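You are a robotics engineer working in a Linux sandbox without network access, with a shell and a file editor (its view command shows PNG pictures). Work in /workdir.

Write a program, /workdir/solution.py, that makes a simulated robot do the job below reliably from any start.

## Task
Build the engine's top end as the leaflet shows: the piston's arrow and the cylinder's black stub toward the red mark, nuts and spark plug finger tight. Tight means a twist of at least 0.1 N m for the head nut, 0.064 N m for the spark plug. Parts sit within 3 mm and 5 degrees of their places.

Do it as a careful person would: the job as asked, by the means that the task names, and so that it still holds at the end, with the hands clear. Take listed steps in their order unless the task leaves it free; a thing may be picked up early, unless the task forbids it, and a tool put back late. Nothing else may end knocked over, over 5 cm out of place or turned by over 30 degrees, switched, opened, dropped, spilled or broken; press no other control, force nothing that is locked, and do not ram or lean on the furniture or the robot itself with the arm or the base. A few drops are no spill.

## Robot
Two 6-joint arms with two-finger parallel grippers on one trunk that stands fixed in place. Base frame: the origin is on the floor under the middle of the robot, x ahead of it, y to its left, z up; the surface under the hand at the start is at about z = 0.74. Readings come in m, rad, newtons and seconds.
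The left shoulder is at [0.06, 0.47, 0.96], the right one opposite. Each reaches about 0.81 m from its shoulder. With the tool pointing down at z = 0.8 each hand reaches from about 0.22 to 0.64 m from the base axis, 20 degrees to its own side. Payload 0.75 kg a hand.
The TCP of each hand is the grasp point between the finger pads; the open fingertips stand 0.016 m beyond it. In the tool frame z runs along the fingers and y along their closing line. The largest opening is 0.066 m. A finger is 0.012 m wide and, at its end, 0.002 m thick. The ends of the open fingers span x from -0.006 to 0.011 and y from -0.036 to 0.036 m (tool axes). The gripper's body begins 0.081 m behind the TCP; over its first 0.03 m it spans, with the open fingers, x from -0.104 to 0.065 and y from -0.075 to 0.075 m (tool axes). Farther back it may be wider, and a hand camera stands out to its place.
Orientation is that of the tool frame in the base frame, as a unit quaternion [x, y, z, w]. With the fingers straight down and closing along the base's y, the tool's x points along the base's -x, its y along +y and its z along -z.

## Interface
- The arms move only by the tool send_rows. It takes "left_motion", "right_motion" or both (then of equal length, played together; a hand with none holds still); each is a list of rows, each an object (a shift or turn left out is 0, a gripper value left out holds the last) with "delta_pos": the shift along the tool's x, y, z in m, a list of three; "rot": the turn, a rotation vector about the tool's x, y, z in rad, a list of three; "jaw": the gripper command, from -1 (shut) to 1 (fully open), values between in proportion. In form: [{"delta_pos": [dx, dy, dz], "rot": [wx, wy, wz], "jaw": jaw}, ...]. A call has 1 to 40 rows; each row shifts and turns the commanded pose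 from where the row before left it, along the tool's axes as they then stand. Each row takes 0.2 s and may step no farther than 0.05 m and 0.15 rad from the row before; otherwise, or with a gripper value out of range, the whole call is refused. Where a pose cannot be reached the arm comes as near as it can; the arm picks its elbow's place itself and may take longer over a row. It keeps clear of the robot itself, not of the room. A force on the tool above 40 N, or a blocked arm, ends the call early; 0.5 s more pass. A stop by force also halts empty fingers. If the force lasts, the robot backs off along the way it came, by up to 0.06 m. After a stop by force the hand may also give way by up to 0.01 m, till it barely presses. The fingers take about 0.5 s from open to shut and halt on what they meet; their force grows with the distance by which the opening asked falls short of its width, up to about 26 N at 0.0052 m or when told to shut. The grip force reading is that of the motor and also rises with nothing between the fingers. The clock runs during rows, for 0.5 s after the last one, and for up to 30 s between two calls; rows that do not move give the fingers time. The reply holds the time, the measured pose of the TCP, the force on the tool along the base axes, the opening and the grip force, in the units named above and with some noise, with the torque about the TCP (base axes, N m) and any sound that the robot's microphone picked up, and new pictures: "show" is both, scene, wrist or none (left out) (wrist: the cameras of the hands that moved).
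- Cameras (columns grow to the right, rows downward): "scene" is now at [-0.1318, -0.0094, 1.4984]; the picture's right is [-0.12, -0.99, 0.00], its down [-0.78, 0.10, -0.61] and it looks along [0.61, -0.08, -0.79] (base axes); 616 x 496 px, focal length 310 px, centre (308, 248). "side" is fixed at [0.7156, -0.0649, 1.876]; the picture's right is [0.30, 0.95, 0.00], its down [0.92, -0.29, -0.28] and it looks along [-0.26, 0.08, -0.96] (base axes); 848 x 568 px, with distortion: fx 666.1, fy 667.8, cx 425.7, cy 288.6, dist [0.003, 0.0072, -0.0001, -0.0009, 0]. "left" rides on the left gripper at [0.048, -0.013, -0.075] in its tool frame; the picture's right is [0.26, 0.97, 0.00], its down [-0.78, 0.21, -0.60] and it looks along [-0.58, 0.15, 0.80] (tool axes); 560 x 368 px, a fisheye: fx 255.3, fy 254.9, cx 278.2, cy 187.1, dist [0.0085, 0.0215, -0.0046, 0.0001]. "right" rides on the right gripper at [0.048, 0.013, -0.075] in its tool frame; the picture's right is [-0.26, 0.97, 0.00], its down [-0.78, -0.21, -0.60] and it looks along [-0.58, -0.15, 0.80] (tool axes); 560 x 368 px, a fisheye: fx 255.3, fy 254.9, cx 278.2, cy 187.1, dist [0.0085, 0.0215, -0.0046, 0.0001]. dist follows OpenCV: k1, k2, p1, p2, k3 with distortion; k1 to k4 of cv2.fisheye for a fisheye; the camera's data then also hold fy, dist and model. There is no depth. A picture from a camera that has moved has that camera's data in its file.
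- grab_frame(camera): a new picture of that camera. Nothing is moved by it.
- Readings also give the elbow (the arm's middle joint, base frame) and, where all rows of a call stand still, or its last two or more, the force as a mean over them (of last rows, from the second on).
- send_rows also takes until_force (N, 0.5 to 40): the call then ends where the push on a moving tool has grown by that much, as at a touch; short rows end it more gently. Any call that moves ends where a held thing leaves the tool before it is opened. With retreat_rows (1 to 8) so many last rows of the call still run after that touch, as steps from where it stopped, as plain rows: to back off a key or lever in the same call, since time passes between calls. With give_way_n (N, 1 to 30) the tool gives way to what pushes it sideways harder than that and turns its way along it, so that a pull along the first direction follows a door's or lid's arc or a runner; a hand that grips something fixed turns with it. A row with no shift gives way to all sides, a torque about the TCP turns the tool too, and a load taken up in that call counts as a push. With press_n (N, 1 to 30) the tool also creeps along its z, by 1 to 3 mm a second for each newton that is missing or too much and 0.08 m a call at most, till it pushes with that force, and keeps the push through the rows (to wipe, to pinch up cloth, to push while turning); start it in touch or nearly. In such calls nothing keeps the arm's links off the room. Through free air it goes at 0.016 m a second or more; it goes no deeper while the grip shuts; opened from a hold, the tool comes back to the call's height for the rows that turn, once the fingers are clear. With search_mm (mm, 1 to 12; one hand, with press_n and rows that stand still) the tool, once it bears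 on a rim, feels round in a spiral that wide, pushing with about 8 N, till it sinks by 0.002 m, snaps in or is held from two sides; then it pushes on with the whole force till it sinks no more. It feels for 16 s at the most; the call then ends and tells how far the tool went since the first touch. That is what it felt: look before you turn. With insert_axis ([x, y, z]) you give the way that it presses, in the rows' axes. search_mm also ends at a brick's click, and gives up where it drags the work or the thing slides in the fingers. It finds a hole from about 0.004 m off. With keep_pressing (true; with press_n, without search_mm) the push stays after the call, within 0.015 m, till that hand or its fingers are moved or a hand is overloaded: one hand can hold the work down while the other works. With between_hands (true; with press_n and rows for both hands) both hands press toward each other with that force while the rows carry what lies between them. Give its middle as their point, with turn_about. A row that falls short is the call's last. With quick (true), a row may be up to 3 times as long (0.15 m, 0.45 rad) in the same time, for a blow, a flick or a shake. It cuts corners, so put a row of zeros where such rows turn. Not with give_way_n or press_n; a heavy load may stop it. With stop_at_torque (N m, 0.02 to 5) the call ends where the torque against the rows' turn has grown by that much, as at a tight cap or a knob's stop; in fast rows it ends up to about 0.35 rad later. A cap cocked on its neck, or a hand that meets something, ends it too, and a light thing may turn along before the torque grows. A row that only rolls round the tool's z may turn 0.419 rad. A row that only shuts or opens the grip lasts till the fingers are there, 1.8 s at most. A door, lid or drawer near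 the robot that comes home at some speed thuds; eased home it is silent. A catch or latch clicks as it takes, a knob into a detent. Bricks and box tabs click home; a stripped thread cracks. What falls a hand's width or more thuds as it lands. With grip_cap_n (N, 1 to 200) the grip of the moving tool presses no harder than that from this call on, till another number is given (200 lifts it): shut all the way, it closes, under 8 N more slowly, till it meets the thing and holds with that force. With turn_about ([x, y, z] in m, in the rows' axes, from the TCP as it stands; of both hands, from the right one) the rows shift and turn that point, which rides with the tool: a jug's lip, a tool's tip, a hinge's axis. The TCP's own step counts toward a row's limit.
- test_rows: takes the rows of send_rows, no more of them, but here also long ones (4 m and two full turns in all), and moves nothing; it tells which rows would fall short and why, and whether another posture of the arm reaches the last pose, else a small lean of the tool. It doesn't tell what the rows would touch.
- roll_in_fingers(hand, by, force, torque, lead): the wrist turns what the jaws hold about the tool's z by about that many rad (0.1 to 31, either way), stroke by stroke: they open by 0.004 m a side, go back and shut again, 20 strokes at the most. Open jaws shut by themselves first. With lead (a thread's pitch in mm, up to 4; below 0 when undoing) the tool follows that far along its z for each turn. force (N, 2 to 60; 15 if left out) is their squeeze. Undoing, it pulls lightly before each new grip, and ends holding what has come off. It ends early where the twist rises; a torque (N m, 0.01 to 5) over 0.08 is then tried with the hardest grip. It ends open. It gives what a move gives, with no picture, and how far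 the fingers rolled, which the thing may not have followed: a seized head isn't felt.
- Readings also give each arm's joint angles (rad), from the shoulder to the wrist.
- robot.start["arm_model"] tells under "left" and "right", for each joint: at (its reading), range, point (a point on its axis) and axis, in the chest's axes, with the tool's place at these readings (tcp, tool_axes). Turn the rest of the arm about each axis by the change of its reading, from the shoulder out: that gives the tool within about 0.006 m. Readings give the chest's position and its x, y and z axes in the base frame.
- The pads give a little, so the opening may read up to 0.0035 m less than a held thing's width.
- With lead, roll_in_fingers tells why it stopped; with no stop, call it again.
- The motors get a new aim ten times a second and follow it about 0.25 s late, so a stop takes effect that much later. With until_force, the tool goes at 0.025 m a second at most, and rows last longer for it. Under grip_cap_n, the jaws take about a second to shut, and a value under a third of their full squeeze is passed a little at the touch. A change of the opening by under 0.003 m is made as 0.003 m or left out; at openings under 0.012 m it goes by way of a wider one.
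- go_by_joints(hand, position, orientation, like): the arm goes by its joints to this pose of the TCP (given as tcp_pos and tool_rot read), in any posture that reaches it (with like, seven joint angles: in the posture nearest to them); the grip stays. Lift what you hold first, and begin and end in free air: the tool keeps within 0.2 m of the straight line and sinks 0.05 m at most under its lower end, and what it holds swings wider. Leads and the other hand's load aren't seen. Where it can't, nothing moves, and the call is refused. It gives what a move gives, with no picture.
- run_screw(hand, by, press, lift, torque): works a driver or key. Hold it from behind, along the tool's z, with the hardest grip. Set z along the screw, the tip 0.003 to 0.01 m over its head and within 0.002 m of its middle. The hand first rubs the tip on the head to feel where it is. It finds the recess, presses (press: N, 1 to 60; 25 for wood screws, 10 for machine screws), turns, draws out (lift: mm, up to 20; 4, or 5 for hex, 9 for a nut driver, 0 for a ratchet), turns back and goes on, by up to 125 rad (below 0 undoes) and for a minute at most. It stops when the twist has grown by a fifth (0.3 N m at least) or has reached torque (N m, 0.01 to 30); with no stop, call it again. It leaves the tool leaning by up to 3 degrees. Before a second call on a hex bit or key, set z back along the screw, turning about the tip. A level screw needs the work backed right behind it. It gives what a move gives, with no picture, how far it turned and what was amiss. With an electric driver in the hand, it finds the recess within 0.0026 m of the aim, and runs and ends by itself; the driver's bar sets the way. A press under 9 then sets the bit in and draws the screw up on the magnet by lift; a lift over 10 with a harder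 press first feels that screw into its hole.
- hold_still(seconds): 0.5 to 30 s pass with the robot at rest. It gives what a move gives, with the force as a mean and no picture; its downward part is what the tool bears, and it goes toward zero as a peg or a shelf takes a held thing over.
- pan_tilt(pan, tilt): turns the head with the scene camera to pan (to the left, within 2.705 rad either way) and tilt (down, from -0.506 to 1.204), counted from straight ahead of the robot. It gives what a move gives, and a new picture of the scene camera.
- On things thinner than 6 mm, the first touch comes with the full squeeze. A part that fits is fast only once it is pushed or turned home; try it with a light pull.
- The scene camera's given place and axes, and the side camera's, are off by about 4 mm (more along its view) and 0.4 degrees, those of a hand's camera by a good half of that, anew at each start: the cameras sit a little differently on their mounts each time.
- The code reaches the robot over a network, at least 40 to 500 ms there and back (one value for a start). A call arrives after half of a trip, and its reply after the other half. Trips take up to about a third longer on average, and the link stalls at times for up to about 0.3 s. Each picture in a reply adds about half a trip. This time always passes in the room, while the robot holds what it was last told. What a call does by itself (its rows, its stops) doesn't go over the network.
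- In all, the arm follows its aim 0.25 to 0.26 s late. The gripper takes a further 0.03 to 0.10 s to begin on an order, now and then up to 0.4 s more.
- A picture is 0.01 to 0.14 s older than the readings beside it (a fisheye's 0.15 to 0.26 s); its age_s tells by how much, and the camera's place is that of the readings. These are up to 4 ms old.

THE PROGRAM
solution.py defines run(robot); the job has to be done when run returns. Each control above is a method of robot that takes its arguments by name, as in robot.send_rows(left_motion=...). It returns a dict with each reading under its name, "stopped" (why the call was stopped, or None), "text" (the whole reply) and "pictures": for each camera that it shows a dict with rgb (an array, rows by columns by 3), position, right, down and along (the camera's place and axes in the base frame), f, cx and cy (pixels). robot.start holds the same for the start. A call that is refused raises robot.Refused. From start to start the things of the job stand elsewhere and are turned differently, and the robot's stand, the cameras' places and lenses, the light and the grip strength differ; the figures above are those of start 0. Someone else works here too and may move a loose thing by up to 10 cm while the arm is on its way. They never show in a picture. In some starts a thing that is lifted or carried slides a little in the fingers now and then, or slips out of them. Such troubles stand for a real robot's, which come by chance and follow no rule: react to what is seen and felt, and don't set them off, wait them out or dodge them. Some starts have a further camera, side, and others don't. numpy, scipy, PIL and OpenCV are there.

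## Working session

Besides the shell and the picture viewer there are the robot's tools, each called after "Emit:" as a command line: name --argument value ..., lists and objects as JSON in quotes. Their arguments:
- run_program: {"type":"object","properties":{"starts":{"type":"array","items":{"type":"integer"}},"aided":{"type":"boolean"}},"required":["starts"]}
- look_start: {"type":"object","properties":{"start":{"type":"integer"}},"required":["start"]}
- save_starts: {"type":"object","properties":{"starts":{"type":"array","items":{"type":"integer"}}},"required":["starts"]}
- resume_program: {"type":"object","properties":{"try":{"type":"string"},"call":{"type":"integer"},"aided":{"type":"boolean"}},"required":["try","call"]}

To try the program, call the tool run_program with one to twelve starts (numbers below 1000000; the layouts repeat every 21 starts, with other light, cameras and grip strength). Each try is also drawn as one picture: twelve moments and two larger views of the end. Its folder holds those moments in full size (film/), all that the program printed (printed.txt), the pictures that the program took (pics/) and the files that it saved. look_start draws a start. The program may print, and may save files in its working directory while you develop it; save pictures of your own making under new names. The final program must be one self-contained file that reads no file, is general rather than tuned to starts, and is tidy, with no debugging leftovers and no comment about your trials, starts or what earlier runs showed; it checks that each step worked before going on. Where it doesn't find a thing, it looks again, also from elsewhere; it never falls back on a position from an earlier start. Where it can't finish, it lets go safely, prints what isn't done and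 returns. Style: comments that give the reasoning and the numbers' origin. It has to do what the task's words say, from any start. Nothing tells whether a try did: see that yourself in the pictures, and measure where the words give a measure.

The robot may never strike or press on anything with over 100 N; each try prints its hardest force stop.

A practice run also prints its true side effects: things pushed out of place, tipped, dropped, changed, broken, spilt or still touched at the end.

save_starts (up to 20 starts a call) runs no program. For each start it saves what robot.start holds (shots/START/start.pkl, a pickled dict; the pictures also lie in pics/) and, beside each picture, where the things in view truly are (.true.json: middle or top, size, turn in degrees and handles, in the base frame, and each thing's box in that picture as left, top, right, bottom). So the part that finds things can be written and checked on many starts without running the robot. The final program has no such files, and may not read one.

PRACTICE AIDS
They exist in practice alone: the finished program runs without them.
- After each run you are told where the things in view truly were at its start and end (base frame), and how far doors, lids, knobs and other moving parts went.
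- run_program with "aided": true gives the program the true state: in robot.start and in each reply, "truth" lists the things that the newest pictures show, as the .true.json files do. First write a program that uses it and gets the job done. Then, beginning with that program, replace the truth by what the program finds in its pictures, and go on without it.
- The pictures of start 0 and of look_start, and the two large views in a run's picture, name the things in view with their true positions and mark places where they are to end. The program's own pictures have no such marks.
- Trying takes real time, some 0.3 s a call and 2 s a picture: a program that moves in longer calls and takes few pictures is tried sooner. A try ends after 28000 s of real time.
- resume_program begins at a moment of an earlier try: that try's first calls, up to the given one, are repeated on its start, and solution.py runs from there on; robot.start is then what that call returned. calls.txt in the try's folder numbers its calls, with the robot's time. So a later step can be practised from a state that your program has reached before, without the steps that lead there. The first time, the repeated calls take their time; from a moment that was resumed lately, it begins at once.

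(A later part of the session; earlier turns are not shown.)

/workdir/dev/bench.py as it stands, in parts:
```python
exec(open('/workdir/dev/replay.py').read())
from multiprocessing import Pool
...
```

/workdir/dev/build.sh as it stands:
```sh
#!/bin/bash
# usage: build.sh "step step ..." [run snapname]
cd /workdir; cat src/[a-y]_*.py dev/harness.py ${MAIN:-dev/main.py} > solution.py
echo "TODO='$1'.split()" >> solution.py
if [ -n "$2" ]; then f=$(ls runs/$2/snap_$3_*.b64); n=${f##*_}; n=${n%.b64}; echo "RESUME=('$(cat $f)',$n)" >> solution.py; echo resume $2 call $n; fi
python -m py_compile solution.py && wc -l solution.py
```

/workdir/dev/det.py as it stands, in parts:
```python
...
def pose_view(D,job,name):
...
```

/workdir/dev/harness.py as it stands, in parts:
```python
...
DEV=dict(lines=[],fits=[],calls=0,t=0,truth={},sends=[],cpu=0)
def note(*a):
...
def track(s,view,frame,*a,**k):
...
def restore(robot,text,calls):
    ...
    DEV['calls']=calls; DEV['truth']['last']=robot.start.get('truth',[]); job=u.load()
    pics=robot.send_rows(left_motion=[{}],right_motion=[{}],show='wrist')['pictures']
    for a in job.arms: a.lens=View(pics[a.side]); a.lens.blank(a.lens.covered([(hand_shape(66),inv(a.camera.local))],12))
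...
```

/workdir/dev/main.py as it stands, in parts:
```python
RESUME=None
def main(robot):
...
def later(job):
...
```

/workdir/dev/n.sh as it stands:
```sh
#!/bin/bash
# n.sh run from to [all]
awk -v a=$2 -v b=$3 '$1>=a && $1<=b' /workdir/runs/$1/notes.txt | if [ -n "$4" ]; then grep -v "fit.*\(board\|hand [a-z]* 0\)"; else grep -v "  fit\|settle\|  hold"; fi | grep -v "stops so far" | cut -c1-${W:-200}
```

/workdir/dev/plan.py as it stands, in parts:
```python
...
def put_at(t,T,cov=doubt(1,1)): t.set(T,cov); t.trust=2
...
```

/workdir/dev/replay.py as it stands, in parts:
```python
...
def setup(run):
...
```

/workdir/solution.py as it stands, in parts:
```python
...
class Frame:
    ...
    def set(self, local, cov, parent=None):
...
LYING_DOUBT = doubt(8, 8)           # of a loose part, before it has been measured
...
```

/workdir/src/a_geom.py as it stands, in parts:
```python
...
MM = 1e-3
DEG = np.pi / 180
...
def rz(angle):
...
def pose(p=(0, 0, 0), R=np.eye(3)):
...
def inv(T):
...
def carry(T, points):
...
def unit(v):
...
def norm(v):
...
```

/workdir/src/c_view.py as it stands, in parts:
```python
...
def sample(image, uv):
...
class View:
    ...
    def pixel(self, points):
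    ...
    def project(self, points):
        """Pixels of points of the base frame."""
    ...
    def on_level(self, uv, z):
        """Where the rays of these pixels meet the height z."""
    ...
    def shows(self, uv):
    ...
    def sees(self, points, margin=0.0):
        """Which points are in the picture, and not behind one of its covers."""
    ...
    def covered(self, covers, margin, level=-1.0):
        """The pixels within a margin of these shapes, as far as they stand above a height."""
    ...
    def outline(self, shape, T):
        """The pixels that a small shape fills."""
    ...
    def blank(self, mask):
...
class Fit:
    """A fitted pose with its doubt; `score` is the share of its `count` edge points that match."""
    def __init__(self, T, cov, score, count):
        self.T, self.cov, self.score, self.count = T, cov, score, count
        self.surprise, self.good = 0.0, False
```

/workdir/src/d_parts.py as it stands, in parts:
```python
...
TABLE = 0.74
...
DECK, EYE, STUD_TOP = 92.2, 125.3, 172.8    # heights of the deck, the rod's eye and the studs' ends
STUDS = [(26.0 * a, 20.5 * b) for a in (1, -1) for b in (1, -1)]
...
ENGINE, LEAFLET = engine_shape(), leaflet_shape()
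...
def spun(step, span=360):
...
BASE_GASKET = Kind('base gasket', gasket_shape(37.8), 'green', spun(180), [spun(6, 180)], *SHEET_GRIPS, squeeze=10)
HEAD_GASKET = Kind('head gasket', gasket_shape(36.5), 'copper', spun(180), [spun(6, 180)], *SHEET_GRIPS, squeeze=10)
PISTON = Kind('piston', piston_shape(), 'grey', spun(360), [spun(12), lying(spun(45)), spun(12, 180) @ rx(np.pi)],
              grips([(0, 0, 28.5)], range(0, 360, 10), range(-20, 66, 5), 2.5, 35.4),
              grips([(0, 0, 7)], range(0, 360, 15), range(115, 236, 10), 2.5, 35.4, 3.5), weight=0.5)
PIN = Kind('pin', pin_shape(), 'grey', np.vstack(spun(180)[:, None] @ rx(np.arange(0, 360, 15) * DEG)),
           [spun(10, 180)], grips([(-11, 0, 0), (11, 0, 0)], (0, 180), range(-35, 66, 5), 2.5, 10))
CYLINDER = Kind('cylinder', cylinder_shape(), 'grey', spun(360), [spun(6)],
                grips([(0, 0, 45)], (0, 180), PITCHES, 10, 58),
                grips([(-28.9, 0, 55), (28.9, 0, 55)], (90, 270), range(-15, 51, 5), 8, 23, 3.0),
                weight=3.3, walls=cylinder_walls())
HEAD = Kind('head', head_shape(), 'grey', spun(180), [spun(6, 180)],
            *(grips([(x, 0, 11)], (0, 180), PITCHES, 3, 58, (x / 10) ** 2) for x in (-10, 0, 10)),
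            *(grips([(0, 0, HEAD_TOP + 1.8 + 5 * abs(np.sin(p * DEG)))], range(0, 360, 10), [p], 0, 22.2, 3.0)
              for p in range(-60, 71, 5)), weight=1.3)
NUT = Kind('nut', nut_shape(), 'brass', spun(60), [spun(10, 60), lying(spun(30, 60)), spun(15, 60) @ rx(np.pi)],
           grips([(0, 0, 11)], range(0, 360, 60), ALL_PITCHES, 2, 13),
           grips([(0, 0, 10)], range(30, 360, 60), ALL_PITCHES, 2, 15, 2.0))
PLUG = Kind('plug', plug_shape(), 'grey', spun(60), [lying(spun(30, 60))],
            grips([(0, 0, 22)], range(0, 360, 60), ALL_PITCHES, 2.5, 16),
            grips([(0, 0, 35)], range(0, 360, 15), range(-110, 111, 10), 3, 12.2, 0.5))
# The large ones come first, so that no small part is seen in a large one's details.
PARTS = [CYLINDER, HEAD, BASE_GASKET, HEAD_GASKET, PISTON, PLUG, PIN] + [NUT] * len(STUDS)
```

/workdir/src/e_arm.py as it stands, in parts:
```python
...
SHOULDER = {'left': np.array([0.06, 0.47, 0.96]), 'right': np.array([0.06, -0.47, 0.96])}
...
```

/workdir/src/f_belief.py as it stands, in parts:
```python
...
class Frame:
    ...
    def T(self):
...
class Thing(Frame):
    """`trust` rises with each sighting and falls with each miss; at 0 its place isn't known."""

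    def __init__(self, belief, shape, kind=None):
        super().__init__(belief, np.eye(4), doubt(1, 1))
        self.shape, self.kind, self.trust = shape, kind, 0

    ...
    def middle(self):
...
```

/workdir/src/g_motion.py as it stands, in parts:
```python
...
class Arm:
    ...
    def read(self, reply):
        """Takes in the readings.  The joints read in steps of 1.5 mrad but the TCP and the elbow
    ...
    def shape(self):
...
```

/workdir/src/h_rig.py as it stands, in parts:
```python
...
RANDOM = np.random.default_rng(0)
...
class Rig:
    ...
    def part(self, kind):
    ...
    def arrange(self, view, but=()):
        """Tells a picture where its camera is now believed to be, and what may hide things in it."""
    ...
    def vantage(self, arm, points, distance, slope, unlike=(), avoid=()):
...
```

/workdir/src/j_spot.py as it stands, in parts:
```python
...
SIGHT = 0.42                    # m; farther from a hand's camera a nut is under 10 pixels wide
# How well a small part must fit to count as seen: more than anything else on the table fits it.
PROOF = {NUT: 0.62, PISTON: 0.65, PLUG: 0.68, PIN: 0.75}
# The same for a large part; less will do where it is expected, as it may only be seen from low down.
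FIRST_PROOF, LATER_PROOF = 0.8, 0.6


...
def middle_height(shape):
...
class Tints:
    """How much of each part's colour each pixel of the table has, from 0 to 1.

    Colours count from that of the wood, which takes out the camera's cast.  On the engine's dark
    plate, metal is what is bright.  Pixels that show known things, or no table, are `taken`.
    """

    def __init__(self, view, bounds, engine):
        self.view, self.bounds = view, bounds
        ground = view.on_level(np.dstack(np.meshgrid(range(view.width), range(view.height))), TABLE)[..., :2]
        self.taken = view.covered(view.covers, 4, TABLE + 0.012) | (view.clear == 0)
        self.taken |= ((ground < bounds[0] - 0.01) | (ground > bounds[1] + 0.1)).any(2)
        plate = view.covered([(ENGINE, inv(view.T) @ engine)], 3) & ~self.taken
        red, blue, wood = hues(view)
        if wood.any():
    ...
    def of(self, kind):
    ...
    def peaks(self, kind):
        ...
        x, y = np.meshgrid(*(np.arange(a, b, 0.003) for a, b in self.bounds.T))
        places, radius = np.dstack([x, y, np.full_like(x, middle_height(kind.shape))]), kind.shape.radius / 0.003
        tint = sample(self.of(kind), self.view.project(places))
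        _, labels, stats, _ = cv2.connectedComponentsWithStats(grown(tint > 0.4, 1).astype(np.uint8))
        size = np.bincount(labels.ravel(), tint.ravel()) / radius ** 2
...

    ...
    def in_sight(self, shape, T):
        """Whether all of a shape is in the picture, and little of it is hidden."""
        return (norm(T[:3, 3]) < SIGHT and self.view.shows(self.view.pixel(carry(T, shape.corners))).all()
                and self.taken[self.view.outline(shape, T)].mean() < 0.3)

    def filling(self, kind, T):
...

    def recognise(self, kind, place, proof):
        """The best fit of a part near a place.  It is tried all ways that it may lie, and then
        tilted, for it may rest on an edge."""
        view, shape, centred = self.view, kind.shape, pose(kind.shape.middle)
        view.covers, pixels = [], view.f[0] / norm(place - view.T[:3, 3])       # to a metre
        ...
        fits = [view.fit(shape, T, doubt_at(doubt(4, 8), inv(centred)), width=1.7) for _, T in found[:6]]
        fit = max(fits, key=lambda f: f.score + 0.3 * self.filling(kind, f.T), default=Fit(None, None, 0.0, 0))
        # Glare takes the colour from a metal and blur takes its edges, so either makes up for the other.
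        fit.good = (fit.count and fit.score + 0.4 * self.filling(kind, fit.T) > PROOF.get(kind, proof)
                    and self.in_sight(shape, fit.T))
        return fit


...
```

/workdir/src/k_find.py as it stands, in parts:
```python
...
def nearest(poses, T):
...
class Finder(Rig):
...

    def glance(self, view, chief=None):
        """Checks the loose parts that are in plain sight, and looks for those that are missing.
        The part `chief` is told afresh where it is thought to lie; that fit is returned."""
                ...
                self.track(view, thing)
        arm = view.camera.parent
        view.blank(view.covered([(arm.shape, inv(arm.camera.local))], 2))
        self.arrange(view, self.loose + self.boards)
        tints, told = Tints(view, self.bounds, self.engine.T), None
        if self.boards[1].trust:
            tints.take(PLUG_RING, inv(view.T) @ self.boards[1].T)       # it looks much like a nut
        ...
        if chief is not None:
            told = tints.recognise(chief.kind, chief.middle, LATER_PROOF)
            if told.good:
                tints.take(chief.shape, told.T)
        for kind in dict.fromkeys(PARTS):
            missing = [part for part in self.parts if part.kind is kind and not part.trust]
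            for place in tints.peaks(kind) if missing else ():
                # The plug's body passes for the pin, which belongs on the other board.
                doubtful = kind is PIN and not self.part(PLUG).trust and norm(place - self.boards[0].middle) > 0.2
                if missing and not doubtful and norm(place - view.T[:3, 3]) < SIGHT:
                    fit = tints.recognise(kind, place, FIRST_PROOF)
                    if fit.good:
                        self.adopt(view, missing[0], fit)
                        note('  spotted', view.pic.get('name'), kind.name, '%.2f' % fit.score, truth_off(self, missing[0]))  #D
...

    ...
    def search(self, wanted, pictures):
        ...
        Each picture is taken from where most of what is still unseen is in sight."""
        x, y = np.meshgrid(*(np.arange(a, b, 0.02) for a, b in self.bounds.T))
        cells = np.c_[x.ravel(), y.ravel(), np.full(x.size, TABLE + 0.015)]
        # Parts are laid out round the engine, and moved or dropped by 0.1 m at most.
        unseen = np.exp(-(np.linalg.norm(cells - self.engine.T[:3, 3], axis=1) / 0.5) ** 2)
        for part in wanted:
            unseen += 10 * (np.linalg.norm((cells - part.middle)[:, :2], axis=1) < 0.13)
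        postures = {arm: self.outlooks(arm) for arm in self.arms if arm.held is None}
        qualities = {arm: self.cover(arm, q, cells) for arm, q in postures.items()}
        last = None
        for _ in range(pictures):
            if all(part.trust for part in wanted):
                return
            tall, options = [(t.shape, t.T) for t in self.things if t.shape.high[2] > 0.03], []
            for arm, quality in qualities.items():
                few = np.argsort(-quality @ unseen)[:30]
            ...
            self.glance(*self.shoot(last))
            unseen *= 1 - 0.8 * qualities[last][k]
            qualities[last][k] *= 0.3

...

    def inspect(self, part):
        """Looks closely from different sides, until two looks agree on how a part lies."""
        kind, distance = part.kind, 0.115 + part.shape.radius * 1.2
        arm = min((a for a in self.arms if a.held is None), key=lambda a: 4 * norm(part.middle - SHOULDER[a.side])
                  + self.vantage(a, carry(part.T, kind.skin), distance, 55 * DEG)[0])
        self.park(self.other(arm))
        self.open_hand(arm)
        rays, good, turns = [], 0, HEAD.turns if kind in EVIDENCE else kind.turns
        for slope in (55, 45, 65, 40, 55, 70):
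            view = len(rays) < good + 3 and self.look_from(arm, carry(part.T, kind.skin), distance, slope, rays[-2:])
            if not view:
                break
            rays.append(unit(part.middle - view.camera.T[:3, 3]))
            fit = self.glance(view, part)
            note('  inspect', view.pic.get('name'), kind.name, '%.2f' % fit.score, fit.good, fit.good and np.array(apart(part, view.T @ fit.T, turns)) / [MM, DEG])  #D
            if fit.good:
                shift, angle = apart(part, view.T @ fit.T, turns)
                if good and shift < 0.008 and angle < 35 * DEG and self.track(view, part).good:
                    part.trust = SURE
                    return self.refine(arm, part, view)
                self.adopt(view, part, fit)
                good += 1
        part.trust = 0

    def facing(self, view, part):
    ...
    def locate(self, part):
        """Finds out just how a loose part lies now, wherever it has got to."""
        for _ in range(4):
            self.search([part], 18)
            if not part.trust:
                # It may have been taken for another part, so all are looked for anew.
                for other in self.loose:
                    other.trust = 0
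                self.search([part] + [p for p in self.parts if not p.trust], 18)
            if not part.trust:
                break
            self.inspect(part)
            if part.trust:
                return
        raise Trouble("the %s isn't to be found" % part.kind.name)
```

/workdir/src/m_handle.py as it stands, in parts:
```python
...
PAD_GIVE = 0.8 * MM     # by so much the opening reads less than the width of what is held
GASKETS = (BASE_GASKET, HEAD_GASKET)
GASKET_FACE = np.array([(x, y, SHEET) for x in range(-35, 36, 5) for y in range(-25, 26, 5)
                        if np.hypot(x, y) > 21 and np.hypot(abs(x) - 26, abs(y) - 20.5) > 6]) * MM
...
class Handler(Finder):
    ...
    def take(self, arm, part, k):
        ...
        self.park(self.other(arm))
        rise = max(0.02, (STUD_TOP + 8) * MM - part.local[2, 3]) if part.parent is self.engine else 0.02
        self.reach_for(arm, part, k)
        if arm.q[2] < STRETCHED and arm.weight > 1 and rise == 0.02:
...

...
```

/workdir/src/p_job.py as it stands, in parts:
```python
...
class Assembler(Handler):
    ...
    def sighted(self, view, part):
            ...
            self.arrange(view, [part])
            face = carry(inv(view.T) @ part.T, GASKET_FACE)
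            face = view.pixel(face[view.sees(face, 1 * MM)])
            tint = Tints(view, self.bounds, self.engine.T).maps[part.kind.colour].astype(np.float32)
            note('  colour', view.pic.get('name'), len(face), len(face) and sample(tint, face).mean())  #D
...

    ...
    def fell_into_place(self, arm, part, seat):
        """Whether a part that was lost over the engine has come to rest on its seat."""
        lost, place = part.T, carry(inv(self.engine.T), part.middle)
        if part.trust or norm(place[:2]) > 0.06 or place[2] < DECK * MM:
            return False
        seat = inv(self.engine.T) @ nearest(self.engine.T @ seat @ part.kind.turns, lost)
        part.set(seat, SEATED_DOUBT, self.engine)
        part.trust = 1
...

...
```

```bash
cd /workdir; cp -r src /tmp/src_025; python - <<'E'
def edit(p,*pairs):
    s=open(p).read()
    for a,b in pairs:
        assert s.count(a)==1,(p,a,s.count(a))
        s=s.replace(a,b)
    open(p,'w').write(s)
edit('src/j_spot.py',
("""# How well a small part must fit to count as seen: more than anything else on the table fits it.
PROOF = {NUT: 0.62, PISTON: 0.65, PLUG: 0.68, PIN: 0.75}
# The same for a large part; less will do where it is expected, as it may only be seen from low down.
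FIRST_PROOF, LATER_PROOF = 0.8, 0.6
""","""# How well a part must fit to count as seen: more than anything else on the table fits it.  The
# large ones come first, so that no small part is seen in a large one's details.
PROOF = {BASE_GASKET: 0.8, HEAD_GASKET: 0.8, CYLINDER: 0.92, HEAD: 0.66,
         PISTON: 0.65, PLUG: 0.68, PIN: 0.75, NUT: 0.62}
GRACE = 0.12                    # glare or a low view may take so much from a true part's fit
"""),
('''    """How much of each part's colour each pixel of the table has, from 0 to 1.

    Colours count from that of the wood, which takes out the camera's cast.  On the engine's dark
    plate, metal is what is bright.  Pixels that show known things, or no table, are `taken`.
    """

    def __init__(self, view, bounds, engine):
        self.view, self.bounds = view, bounds
        ground = view.on_level(np.dstack(np.meshgrid(range(view.width), range(view.height))), TABLE)[..., :2]
        self.taken = view.covered(view.covers, 4, TABLE + 0.012) | (view.clear == 0)
        self.taken |= ((ground < bounds[0] - 0.01) | (ground > bounds[1] + 0.1)).any(2)
        plate = view.covered([(ENGINE, inv(view.T) @ engine)], 3) & ~self.taken
''','''    """How much of each part's colour each pixel has, from 0 to 1, on the table or at a height.

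    Colours count from that of the wood, which takes out the camera's cast.  On the engine's dark
    plate, metal is what is bright.  Pixels that show known things, or lie out of bounds, are `taken`.
    """

    def __init__(self, view, bounds, engine, height=None):
        self.view, self.bounds, self.height = view, bounds, height
        pixels = np.dstack(np.meshgrid(range(view.width), range(view.height)))
        ground = view.on_level(pixels, height or TABLE)[..., :2]
        self.taken = view.covered(view.covers, 4, height or TABLE + 0.012) | (view.clear == 0)
        self.taken |= ((ground < bounds[0] - 0.01) | (ground > bounds[1] + 0.1)).any(2)
        plate = view.covered([(ENGINE, inv(view.T) @ engine)], 3) & ~self.taken & (height is None)
'''),
("""        places, radius = np.dstack([x, y, np.full_like(x, middle_height(kind.shape))]), kind.shape.radius / 0.003
        tint = sample(self.of(kind), self.view.project(places))
""","""        places = np.dstack([x, y, np.full_like(x, self.height or middle_height(kind.shape))])
        tint, radius = sample(self.of(kind), self.view.project(places)), kind.shape.radius / 0.003
"""),
('''        """Whether all of a shape is in the picture, and little of it is hidden."""
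        return (norm(T[:3, 3]) < SIGHT and self.view.shows(self.view.pixel(carry(T, shape.corners))).all()
                and self.taken[self.view.outline(shape, T)].mean() < 0.3)
''','''        """Whether a shape is near enough, and 70 % of it are in the picture and not hidden."""
        shown = self.view.shows(self.view.pixel(carry(T, shape.corners))).mean()
        return norm(T[:3, 3]) < SIGHT and shown > 0.7 > 0.4 + self.taken[self.view.outline(shape, T)].mean()
'''.replace("shown > 0.7 > 0.4 + self.taken[self.view.outline(shape, T)].mean()","shown > 0.7 and self.taken[self.view.outline(shape, T)].mean() < 0.3")),
('''    def recognise(self, kind, place, proof):
        """The best fit of a part near a place.  It is tried all ways that it may lie, and then
        tilted, for it may rest on an edge."""
''','''    def recognise(self, kind, place):
        """The best fit of a part near a place, with its `surplus` over the proof needed.  It is
        tried all ways that it may lie, and then tilted, for it may rest on an edge."""
'''),
("""        fit = max(fits, key=lambda f: f.score + 0.3 * self.filling(kind, f.T), default=Fit(None, None, 0.0, 0))
        # Glare takes the colour from a metal and blur takes its edges, so either makes up for the other.
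        fit.good = (fit.count and fit.score + 0.4 * self.filling(kind, fit.T) > PROOF.get(kind, proof)
                    and self.in_sight(shape, fit.T))
        return fit
""","""        fit = max(fits, key=lambda f: f.score + 0.3 * self.filling(kind, f.T), default=Fit(None, None, 0.0, 0))
        if fit.count and self.in_sight(shape, fit.T):
            # Glare takes the colour from a metal and blur takes its edges, so either makes up for the other.
            fit.surplus = fit.score + 0.4 * self.filling(kind, fit.T) - PROOF[kind]
        return fit
"""))
edit('src/c_view.py',("self.surprise, self.good = 0.0, False","self.surprise, self.surplus, self.good = 0.0, -1.0, False"))
edit('src/d_parts.py',("# The large ones come first, so that no small part is seen in a large one's details.\n",""),
("PARTS = [CYLINDER,","GASKETS = (BASE_GASKET, HEAD_GASKET)\nPARTS = [CYLINDER,"))
edit('src/f_belief.py',('''    """`trust` rises with each sighting and falls with each miss; at 0 its place isn't known."""
''','''    """`trust` rises with each sighting and falls with each miss; at 0 its place isn't known.  The
    longer it is looked for in vain, the more `grace` a sighting of it gets."""
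'''),("self.shape, self.kind, self.trust = shape, kind, 0","self.shape, self.kind, self.trust, self.grace = shape, kind, 0, 0.0"))
edit('src/m_handle.py',("GASKETS = (BASE_GASKET, HEAD_GASKET)\n",""),
("""        rise = max(0.02, (STUD_TOP + 8) * MM - part.local[2, 3]) if part.parent is self.engine else 0.02
""","""        over_studs = TABLE + (STUD_TOP + 8) * MM - carry(part.T, part.shape.corners)[:, 2].min()
        rise = max(0.02, over_studs * self.over_engine(part))
"""))
edit('src/k_find.py',
('''    def glance(self, view, chief=None):
''','''    def over_engine(self, part):
        place = carry(inv(self.engine.T), part.middle)
        return norm(place[:2]) < 0.075 and place[2] > (DECK - 5) * MM

    def tints(self, view, height=None):
        """The colours in a hand's picture, on the table or at a height over the engine."""
        arm = view.camera.parent
        view.blank(view.covered([(arm.shape, inv(arm.camera.local))], 2))
        self.arrange(view, self.loose + self.boards)
        bounds = self.bounds if height is None else self.engine.T[:2, 3] + np.array([[-0.07], [0.07]])
        return Tints(view, bounds, self.engine.T, height)

    def glance(self, view, chief=None):
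'''),
("""        arm = view.camera.parent
        view.blank(view.covered([(arm.shape, inv(arm.camera.local))], 2))
        self.arrange(view, self.loose + self.boards)
        tints, told = Tints(view, self.bounds, self.engine.T), None
""","""        tints, told = self.tints(view), None
"""),
("""            told = tints.recognise(chief.kind, chief.middle, LATER_PROOF)
            if told.good:
                tints.take(chief.shape, told.T)
        for kind in dict.fromkeys(PARTS):
""","""            round_it = self.tints(view, chief.middle[2]) if self.over_engine(chief) else tints
            told = round_it.recognise(chief.kind, chief.middle)
            if told.surplus > -GRACE:
                tints.take(chief.shape, told.T)
        for kind in PROOF:
"""),
("""                    fit = tints.recognise(kind, place, FIRST_PROOF)
                    if fit.good:
""","""                    fit = tints.recognise(kind, place)
                    if fit.surplus + missing[0].grace > 0:
"""),
("""            missing = [part for part in self.parts if part.kind is kind and not part.trust]
""","""            missing = [part for part in self.parts if part.kind is kind and not part.trust]
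            missing.sort(key=lambda part: -part.grace)
"""),
("""        qualities = {arm: self.cover(arm, q, cells) for arm, q in postures.items()}
""","""        # By chance, a second search looks from other places than the first.
        qualities = {arm: self.cover(arm, q, cells) * RANDOM.uniform(0.7, 1, (len(q), 1))
                     for arm, q in postures.items()}
"""),
("""        x, y = np.meshgrid(*(np.arange(a, b, 0.02) for a, b in self.bounds.T))
        cells""","""        if all(part.trust for part in wanted):
            return
        x, y = np.meshgrid(*(np.arange(a, b, 0.02) for a, b in self.bounds.T))
        cells"""),
("""            if all(part.trust for part in wanted):
                return
            tall, options""","""            tall, options"""),
("""            unseen *= 1 - 0.8 * qualities[last][k]
""","""            if all(part.trust for part in wanted):
                return
            unseen *= 1 - 0.8 * qualities[last][k]
"""),
('''    def inspect(self, part):
        """Looks closely from different sides, until two looks agree on how a part lies."""
        kind, distance = part.kind, 0.115 + part.shape.radius * 1.2
        arm = min((a for a in self.arms if a.held is None), key=lambda a: 4 * norm(part.middle - SHOULDER[a.side])
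                  + self.vantage(a, carry(part.T, kind.skin), distance, 55 * DEG)[0])
        self.park(self.other(arm))
        self.open_hand(arm)
        rays, good, turns = [], 0, HEAD.turns if kind in EVIDENCE else kind.turns
        for slope in (55, 45, 65, 40, 55, 70):
            view = len(rays) < good + 3 and self.look_from(arm, carry(part.T, kind.skin), distance, slope, rays[-2:])
            if not view:
                break
            rays.append(unit(part.middle - view.camera.T[:3, 3]))
            fit = self.glance(view, part)
            note('  inspect', view.pic.get('name'), kind.name, '%.2f' % fit.score, fit.good, fit.good and np.array(apart(part, view.T @ fit.T, turns)) / [MM, DEG])  #D
            if fit.good:
                shift, angle = apart(part, view.T @ fit.T, turns)
                if good and shift < 0.008 and angle < 35 * DEG and self.track(view, part).good:
                    part.trust = SURE
                    return self.refine(arm, part, view)
                self.adopt(view, part, fit)
                good += 1
        part.trust = 0
''','''    def looker(self, points, distance):
        """The free hand that can best look at these points; the other gets out of its way."""
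        arm = min((arm for arm in self.arms if arm.held is None),
                  key=lambda arm: 4 * norm(points.mean(0) - SHOULDER[arm.side])
                  + self.vantage(arm, points, distance, 55 * DEG)[0])
        self.park(self.other(arm))
        self.open_hand(arm)
        return arm

    def search_engine(self, part):
        """Looks for a lost part on the engine, at all heights from the studs' ends to the deck."""
        ends = carry(self.engine.T, np.array([(*stud, STUD_TOP) for stud in STUDS]) * MM)
        arm, rays = self.looker(ends, 0.2), []
        for slope in (65, 50, 75):
            view = not part.trust and self.look_from(arm, ends, 0.2, slope, rays)
            if view:
                rays.append(view.camera.T[:3, 2])
                self.track(view, self.engine, 0.38)
                fits = []
                for height in TABLE + np.arange(STUD_TOP * MM + min(part.shape.middle[2], 0.027), DECK * MM, -0.0132):
                    tints = self.tints(view, height)
                    fits += [tints.recognise(part.kind, place) for place in tints.peaks(part.kind)[:2]]
                best = max(fits, key=lambda fit: fit.surplus, default=None)
                note('  on engine', view.pic.get('name'), part.kind.name, np.array([f.surplus for f in fits]), best and best.count and carry(inv(self.engine.T) @ view.T, best.T[:3, 3]) / MM)  #D
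                if best is not None and best.surplus + part.grace > 0:
                    self.adopt(view, part, best)

    def inspect(self, part):
        """Looks closely from different sides, until two looks agree on how a part lies.  One of
        them has to prove what it is; the other may fall a little short of that."""
        kind, distance = part.kind, 0.115 + part.shape.radius * 1.2
        arm, turns = self.looker(carry(part.T, kind.skin), distance), spun(180) if kind in EVIDENCE else None
        turns = kind.turns if turns is None else pose(R=turns)
        rays, misses, agreeing = [], 0, []
        for slope in (55, 45, 65, 40, 55, 70):
            view = misses < 3 and self.look_from(arm, carry(part.T, kind.skin), distance, slope, rays[-2:])
            if not view:
                break
            rays.append(unit(part.middle - view.camera.T[:3, 3]))
            fit = self.glance(view, part)
            note('  inspect', view.pic.get('name'), kind.name, '%.2f' % fit.score, '%+.2f' % fit.surplus, fit.count and np.array(apart(part, view.T @ fit.T, turns)) / [MM, DEG])  #D
            if fit.surplus < -GRACE:
                misses += 1
                continue
            shift, angle = apart(part, view.T @ fit.T, turns)
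            agreeing = agreeing * (shift < 0.008 and angle < 35 * DEG) + [fit.surplus]
            if len(agreeing) > 1 and max(agreeing) + part.grace > 0 and self.track(view, part).good:
                part.trust, part.grace = SURE, 0.0
                return self.refine(arm, part, view)
            self.adopt(view, part, fit)
        part.trust = 0
'''.replace("""        arm, turns = self.looker(carry(part.T, kind.skin), distance), spun(180) if kind in EVIDENCE else None
        turns = kind.turns if turns is None else pose(R=turns)
""","""        arm = self.looker(carry(part.T, kind.skin), distance)
        turns = pose(R=spun(180)) if kind in EVIDENCE else kind.turns
""")),
('''        """Finds out just how a loose part lies now, wherever it has got to."""
        for _ in range(4):
            self.search([part], 18)
            if not part.trust:
                # It may have been taken for another part, so all are looked for anew.
                for other in self.loose:
                    other.trust = 0
                self.search([part] + [p for p in self.parts if not p.trust], 18)
            if not part.trust:
                break
            self.inspect(part)
            if part.trust:
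                return
''','''        """Finds out just how a loose part lies now, wherever it has got to."""
        for _ in range(4):
            # The tall parts are wanted too, for the hand is to come down among them.
            self.search([part] + [self.part(kind) for kind in (CYLINDER, PISTON, HEAD)], 18)
            if not part.trust and self.over_engine(part):
                self.search_engine(part)
            if not part.trust:
                # It may have been taken for another part, so all are looked for anew.
                for other in self.loose:
                    other.trust = 0
                self.search(self.parts, 18)
            if part.trust:
                self.inspect(part)
            if part.trust:
                return
            part.grace = min(part.grace + GRACE / 3, GRACE)
'''),
("""        for part in wanted:
            unseen += 10 * (np.linalg.norm((cells - part.middle)[:, :2], axis=1) < 0.13)
""","""        for part in wanted:
            unseen += 10 * (np.linalg.norm((cells - part.middle)[:, :2], axis=1) < 0.13) * (not part.trust)
"""))
edit('src/p_job.py',
("""            face = carry(inv(view.T) @ part.T, GASKET_FACE)
            face = view.pixel(face[view.sees(face, 1 * MM)])
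""","""            T = inv(view.T) @ part.T
            face = view.pixel(carry(T, GASKET_FACE[view.sees(carry(T, GASKET_FACE + 2.5 * MM * Z), 1 * MM)]))
"""),
("""        lost, place = part.T, carry(inv(self.engine.T), part.middle)
        if part.trust or norm(place[:2]) > 0.06 or place[2] < DECK * MM:
            return False
        seat = inv(self.engine.T) @ nearest(self.engine.T @ seat @ part.kind.turns, lost)
""","""        if part.trust or not self.over_engine(part):
            return False
        if part.kind in (*GASKETS, CYLINDER, HEAD):
            # On the studs' ends, right over its seat, it might pass for seated.
            self.search_engine(part)
            if part.trust and apart(part, self.engine.T @ seat, part.kind.turns)[0] > 0.008:
                return False
        lost = part.T
        seat = inv(self.engine.T) @ nearest(self.engine.T @ seat @ part.kind.turns, lost)
"""))
E
grep -n "FIRST_PROOF\|LATER_PROOF" src/* dev/*.py | cut -c1-100; grep -n "def search(" -A32 src/k_find.py | tail -22; ls runs/025_start83 runs/025_start75 runs/025_start65 runs/025_start80| grep snap | tr '\n' ' '
```

```text
214-        postures = {arm: self.outlooks(arm) for arm in self.arms if arm.held is None}
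215-        # By chance, a second search looks from other places than the first.
216-        qualities = {arm: self.cover(arm, q, cells) * RANDOM.uniform(0.7, 1, (len(q), 1))
217-                     for arm, q in postures.items()}
218-        last = None
219-        for _ in range(pictures):
220-            tall, options = [(t.shape, t.T) for t in self.things if t.shape.high[2] > 0.03], []
221-            for arm, quality in qualities.items():
222-                few = np.argsort(-quality @ unseen)[:30]
223-                quality[few] = np.minimum(quality[few], self.cover(arm, postures[arm][few], cells, tall))
224-                options += [(quality[k] @ unseen * (1 if arm is last else 0.6), arm, k) for k in few]
225-            _, last, k = max(options, key=lambda option: option[0])
226-            self.park(self.other(last))
227-            self.open_hand(last)
228-            self.travel(last, postures[last][k])
229-            self.glance(*self.shoot(last))
230-            if all(part.trust for part in wanted):
231-                return
232-            unseen *= 1 - 0.8 * qualities[last][k]
233-            qualities[last][k] *= 0.3
234-
235-    def look_from(self, arm, points, distance, slope, unlike):
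snap_s1_57.b64 snap_s2_119.b64 snap_s3_196.b64 snap_s1_55.b64 snap_s2_96.b64 snap_s3_198.b64 snap_s4_274.b64 snap_s5_355.b64 snap_s1_56.b64 snap_s2_114.b64 snap_s3_192.b64 snap_s4_239.b64 snap_s1_56.b64 snap_s2_115.b64 snap_s3_178.b64 snap_s4_235.b64 snap_s5_314.b64 
```

```bash
cd /workdir; python - <<'E'
p='dev/harness.py'; s=open(p).read()
s=s.replace("    pics=robot.send_rows(left_motion=[{}]","    for t in job.parts: vars(t).setdefault('grace',0.0)\n    pics=robot.send_rows(left_motion=[{}]"); open(p,'w').write(s)
open('dev/main.py','a').write('''
def lost_sheet(job):
    later(job); p=job.part(HEAD_GASKET); p.set(job.engine.T@pose((0.004,0.002,0.178)),LYING_DOUBT); p.trust=0
''')
E
cat > dev/at.sh <<'E'
#!/bin/bash
# at.sh "N hook" run snap call
/workdir/dev/build.sh "$1" $2 $3; sed -i "s/^\(RESUME=(.*\),[0-9]*)\$/\1,$4)/" /workdir/solution.py; tail -1 /workdir/solution.py | tail -c 12
E
chmod +x dev/at.sh; dev/at.sh "6 lost_sheet" 025_start83 s5 336
```

```text
resume 025_start83 call 314
2832 solution.py
yjOrx',336)
```

Emit:
resume_program --try "025_start83" --call 336 --aided true

```text
start 83: the program ran to its end; ended at 957 s after 37 calls; force stops 0; side effects: none; picture: runs/026_start83/film.png
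truly, at the start (base frame, m): piston middle [0.622, -0.167, 0.757], turned 131.0 degrees; wrist pin middle [0.505, 0.143, 0.766], turned -90.0 degrees; green base gasket middle [0.502, 0.263, 0.763], turned -90.0 degrees; finned cylinder middle [0.663, 0.305, 0.776], turned -104.0 degrees; copper head gasket middle [0.474, -0.263, 0.763], turned -90.0 degrees; cylinder head middle [0.351, -0.465, 0.751], turned 158.0 degrees; head nut middle [0.392, -0.262, 0.748], turned 140.0 degrees; head nut middle [0.473, -0.137, 0.756], turned -47.0 degrees; head nut middle [0.467, -0.348, 0.758], turned 20.0 degrees; head nut middle [0.528, -0.03, 0.756], turned 169.0 degrees; spark plug middle [0.524, -0.452, 0.748], turned 104.0 degrees; piston parts board middle [0.557, 0.203, 0.752], turned -90.0 degrees
truly, at the end (base frame, m): piston middle [0.513, -0.095, 0.866], turned -90.0 degrees; wrist pin middle [0.514, -0.095, 0.865], turned -90.0 degrees; green base gasket middle [0.513, -0.095, 0.833], turned -90.0 degrees; finned cylinder middle [0.513, -0.1, 0.86], turned -90.0 degrees; copper head gasket middle [0.512, -0.095, 0.888], turned -90.0 degrees; cylinder head middle [0.351, -0.465, 0.751], turned 158.0 degrees; head nut middle [0.392, -0.262, 0.748], turned 140.0 degrees; head nut middle [0.473, -0.137, 0.756], turned -47.0 degrees; head nut middle [0.467, -0.348, 0.758], turned 20.0 degrees; head nut middle [0.528, -0.03, 0.756], turned 169.0 degrees; spark plug middle [0.524, -0.452, 0.748], turned 104.0 degrees; head parts board middle [0.529, -0.323, 0.753], turned -90.0 degrees; piston parts board middle [0.557, 0.203, 0.752], turned -90.0 degrees; folded blue t-shirt middle [0.53, 0.754, 0.769], turned -89.0 degrees; folded blue t-shirt middle [0.538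, 0.745, 0.749], turned -91.0 degrees
 373  957 END cpu 12.66
```

```bash
cd /workdir; W=200 dev/n.sh 026_start83 330 900 | head -40; dev/at.sh "6 lost_sheet" 025_start75 s5 413
```

```text
 337  872 ===== the head gasket
 340  879   on engine 340_right head gasket [ 0.271  0.255 -0.452 -0.581] [  5.015  -1.197 174.032]
 342  883   inspect 342_right head gasket 0.80 +0.27 [0.342 0.215]
 344  888   inspect 344_right head gasket 0.81 +0.12 [0.616 0.334]
 344  888 plan head gasket direct 1.312 0.7849 [inf, 0.5] -> 1.312 right False TRUE [ -0.   3. 174.] yaw -91.0/88 tilt 0/0 est-true [-4.  -5.4  0.3]
 353  908 grip head gasket right at[ 2. -0. -3.] az180 p-35 width 0.0574 off [0.1 0.2 0.7 0.1 0.1 -0.1] [0.6 1.4 1.7 0.1 0.2 -0.2] TRUE [ -0.   4. 174.] yaw -91.0/88 tilt 0/0 est-true [-5.1 -5.5  0.3]
 356  912 bring head gasket 1.107
 363  933 align [-0.0 0.1 -0.1 0.3 -0.5 -0.1] TRUE [ -5.   3. 176.] yaw -90.0/89 tilt 0/0 est-true [-3.2 -5.4  1.5]
 365  938 enter head gasket (0, 0) short 0.4634 [-0.5 0.0 -7.5 -0.0 -0.0 -0.2] TRUE [ -5.   3. 165.] yaw -90.0/89 tilt 0/0 est-true [-3.  -5.9  1.1]
 366  941 advance F 0 0 0 [-0.6 0.6 -0.3 0.2 0.1 0.0]
 367  942 sunk [-0.7 0.7 7.5 0.5 -0.0 -0.0] TRUE [ -5.   2. 155.] yaw -90.0/89 tilt 0/0 est-true [-2.7 -6.1  0.7]
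 371  949 placed [-0.6 0.6 0.8 0.9 0.4 0.1] TRUE [ -5.   2. 148.] yaw -90.0/89 tilt 0/1 est-true [-2.6 -6.   1. ]
 371  949 SNAP s6
 373  957 END cpu 12.66
resume 025_start75 call 355
2832 solution.py
wzzo=',413)
```

Emit:
resume_program --try "025_start75" --call 413 --aided true

```text
start 75: the program ran to its end; ended at 1270 s after 10 calls; force stops 0; side effects: none; picture: runs/027_start75/film.png
truly, at the start (base frame, m): piston middle [0.285, 0.04, 0.763], turned 90.0 degrees; wrist pin middle [0.351, 0.094, 0.766], turned -96.0 degrees; green base gasket middle [0.36, 0.214, 0.763], turned -96.0 degrees; finned cylinder middle [0.485, 0.267, 0.776], turned -107.0 degrees; copper head gasket middle [0.477, -0.361, 0.763], turned -104.0 degrees; cylinder head middle [0.563, -0.432, 0.761], turned -125.0 degrees; head nut middle [0.513, -0.571, 0.747], turned 156.0 degrees; head nut middle [0.544, -0.205, 0.748], turned -180.0 degrees; head nut middle [0.424, -0.297, 0.747], turned -106.0 degrees; head nut middle [0.359, -0.318, 0.748], turned 78.0 degrees; spark plug middle [0.504, -0.283, 0.748], turned 34.0 degrees; folded blue t-shirt middle [0.48, 0.704, 0.769], turned -89.0 degrees; folded blue t-shirt middle [0.488, 0.695, 0.749], turned -91.0 degrees; piston parts board middle [0.409, 0.149, 0.752], turned -96.0 degrees; head parts board middle [0.516, -0.433, 0.753], turned -104.0 degrees
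truly, at the end (base frame, m): piston middle [0.464, -0.145, 0.866], turned -90.0 degrees; wrist pin middle [0.464, -0.145, 0.865], turned -90.0 degrees; green base gasket middle [0.462, -0.144, 0.833], turned -90.0 degrees; finned cylinder middle [0.464, -0.15, 0.86], turned -90.0 degrees; copper head gasket middle [0.464, -0.145, 0.888], turned -91.0 degrees; cylinder head middle [0.563, -0.432, 0.761], turned -125.0 degrees; head nut middle [0.513, -0.571, 0.747], turned 156.0 degrees; head nut middle [0.544, -0.205, 0.748], turned -180.0 degrees; head nut middle [0.424, -0.297, 0.747], turned -106.0 degrees; head nut middle [0.359, -0.318, 0.748], turned 78.0 degrees; spark plug middle [0.504, -0.283, 0.748], turned 34.0 degrees; head parts board middle [0.516, -0.433, 0.753], turned -104.0 degrees; piston parts board middle [0.409, 0.148, 0.752], turned -96.0 degrees; folded blue t-shirt middle [0.48, 0.704, 0.769], turned -89.0 degrees; folded blue t-shirt middle [0.488, 0.695, 0.749], turned -91.0 degrees
 423 1270 END cpu 3.759
```

```bash
cd /workdir; W=200 dev/n.sh 027_start75 330 900 | head -30
```

```text
 414 1246 ===== the head gasket
 418 1256   on engine 418_right head gasket [] None
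 420 1262   on engine 420_right head gasket [-0.325  0.202] [ -0.763  -0.561 148.52 ]
 421 1265   colour 421_right 76 0.95965433
 421 1265   colour 421_left 0 0
 422 1267 placed [-0.6 -0.2 1.2 -0.2 -0.6 179.1] TRUE [  1.  -4. 147.] yaw -91.0/89 tilt 0/0 est-true [4.3 2.1 1.7]
 422 1267 SNAP s6
 423 1270 END cpu 3.759
```

```bash
cd /workdir; grep -h -B3 -A1 "STOPPED" runs/025_start76/notes.txt runs/025_start70/notes.txt | grep -v "  fit" | grep -B2 -A1 "force" | cut -c1-210 | head -24; cat > /tmp/t.py <<'E'
exec(open('/workdir/dev/replay.py').read())
for run,names in (('025_start80',['250_left','276_left','278_left']),('025_start65',['030_left','343_left','345_left'])):
    D,job,truth=setup(run)
    for n in names:
        for p in job.parts: p.trust*=p.kind is CYLINDER and n>'340'
        DEV['lines'].clear(); DEV['truth']['last']=[f for f in D['fits'] if f['pic']==n][-1]['truth']
        if n=='343_left': put_at(job.part(CYLINDER),[f['cam']@f['T'] for f in D['fits'] if f['what']=='cylinder' and f['pic']=='347_left'][0])
        chief=None
        if n>'340': chief=job.part(PIN); put_at(chief,pose((0.472,0.168,0.766),rz(167*DEG)))
        v=pose_view(D,job,n); f=job.glance(v,chief); print(run,n,f and (f.score,f.surplus)); print('\n'.join(l[:130] for l in DEV['lines'] if 'spotted' in l))
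E
OMP_NUM_THREADS=1 python /tmp/t.py
```

```text
 722 2187   hold [0.505 0.    0.   ]  [1.6 -0.2 -4.7 -0.5 -0.3 0.1]
 722 2187 align [1.0 -0.0 -3.4 1.0 -0.1 0.0] TRUE [-27.  28. 179.] yaw 150.0/120 tilt 0/1 est-true [-8.1 -0.3  2.5]
 723 2190 STOPPED stopped in row 7 (right hand): the force on the tool passed its limit  [-9.0, 6.5, -2.6] [-7.9, -2.9, -0.3]
 724 2192 STOPPED stopped in row 6 (right hand): the force on the tool passed its limit  [-1.8, 1.0, -0.1] [-5.3, -0.6, -1.3]
 726 2198 STOPPED stopped in row 9 (right hand): the force on the tool passed its limit  [-0.9, 1.0, -0.7] [-7.7, -2.4, -1.1]
 726 2198   settle right 4 calls False [-0.2 -0.2 -0.6 -1.6 -0.8 0.4]
--
--
 555 1570   hold [0.577 0.576 0.562]  [0.1 -0.1 0.4 1.0 -0.4 -0.0]
 557 1577 STOPPED stopped in row 6 (right hand): the force on the tool passed its limit  [-7.9, 5.4, -2.1] [-4.6, -3.4, 0.1]
 559 1584   settle right 4 calls False [0.4 0.5 0.8 0.3 -0.3 -0.3]
025_start80 250_left None
   0    0   spotted 250_left cylinder 0.80 TRUE [-253.  127.   27.] yaw 90.0/90 tilt 0/0 est-true [ 1.5 -7.   1.2]
025_start80 276_left None
   0    0   spotted 276_left cylinder 0.81 TRUE [-254.  127.   27.] yaw 90.0/-90 tilt 0/1 est-true [ 1.8 -6.3  1.5]
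025_start80 278_left None
   0    0   spotted 278_left cylinder 0.80 TRUE [-254.  127.   27.] yaw 90.0/90 tilt 0/1 est-true [ 1.5 -6.4  1.2]
025_start65 030_left None
   0    0   spotted 030_left base gasket 0.82 TRUE [-321.  -75.   23.] yaw -102.0/79 tilt 0/1 est-true [1.6 3.2 0.1]
   0    0   spotted 030_left piston 0.61 TRUE [ -68. -138.   17.] yaw -112.0/-110 tilt 0/2 est-true [ 2.8  1.6 -0.6]
   0    0   spotted 030_left pin 0.70 TRUE [-203.  -96.   26.] yaw -102.0/168 tilt 90/1 est-true [ 1.7  1.9 -6.7]
   0    0   spotted 030_left nut 0.58 TRUE [  66. -174.    8.] yaw 85.0/-118 tilt 0/80 est-true [ 5.5 15.   8.2]
   0    0   spotted 030_left nut 0.54 TRUE [   3. -164.    8.] yaw 133.0/55 tilt 0/2 est-true [ 4.9 11.3 10. ]
025_start65 343_left (0.6583198734205479, -1.0)

025_start65 345_left (0.4249765680219402, -1.0)
```

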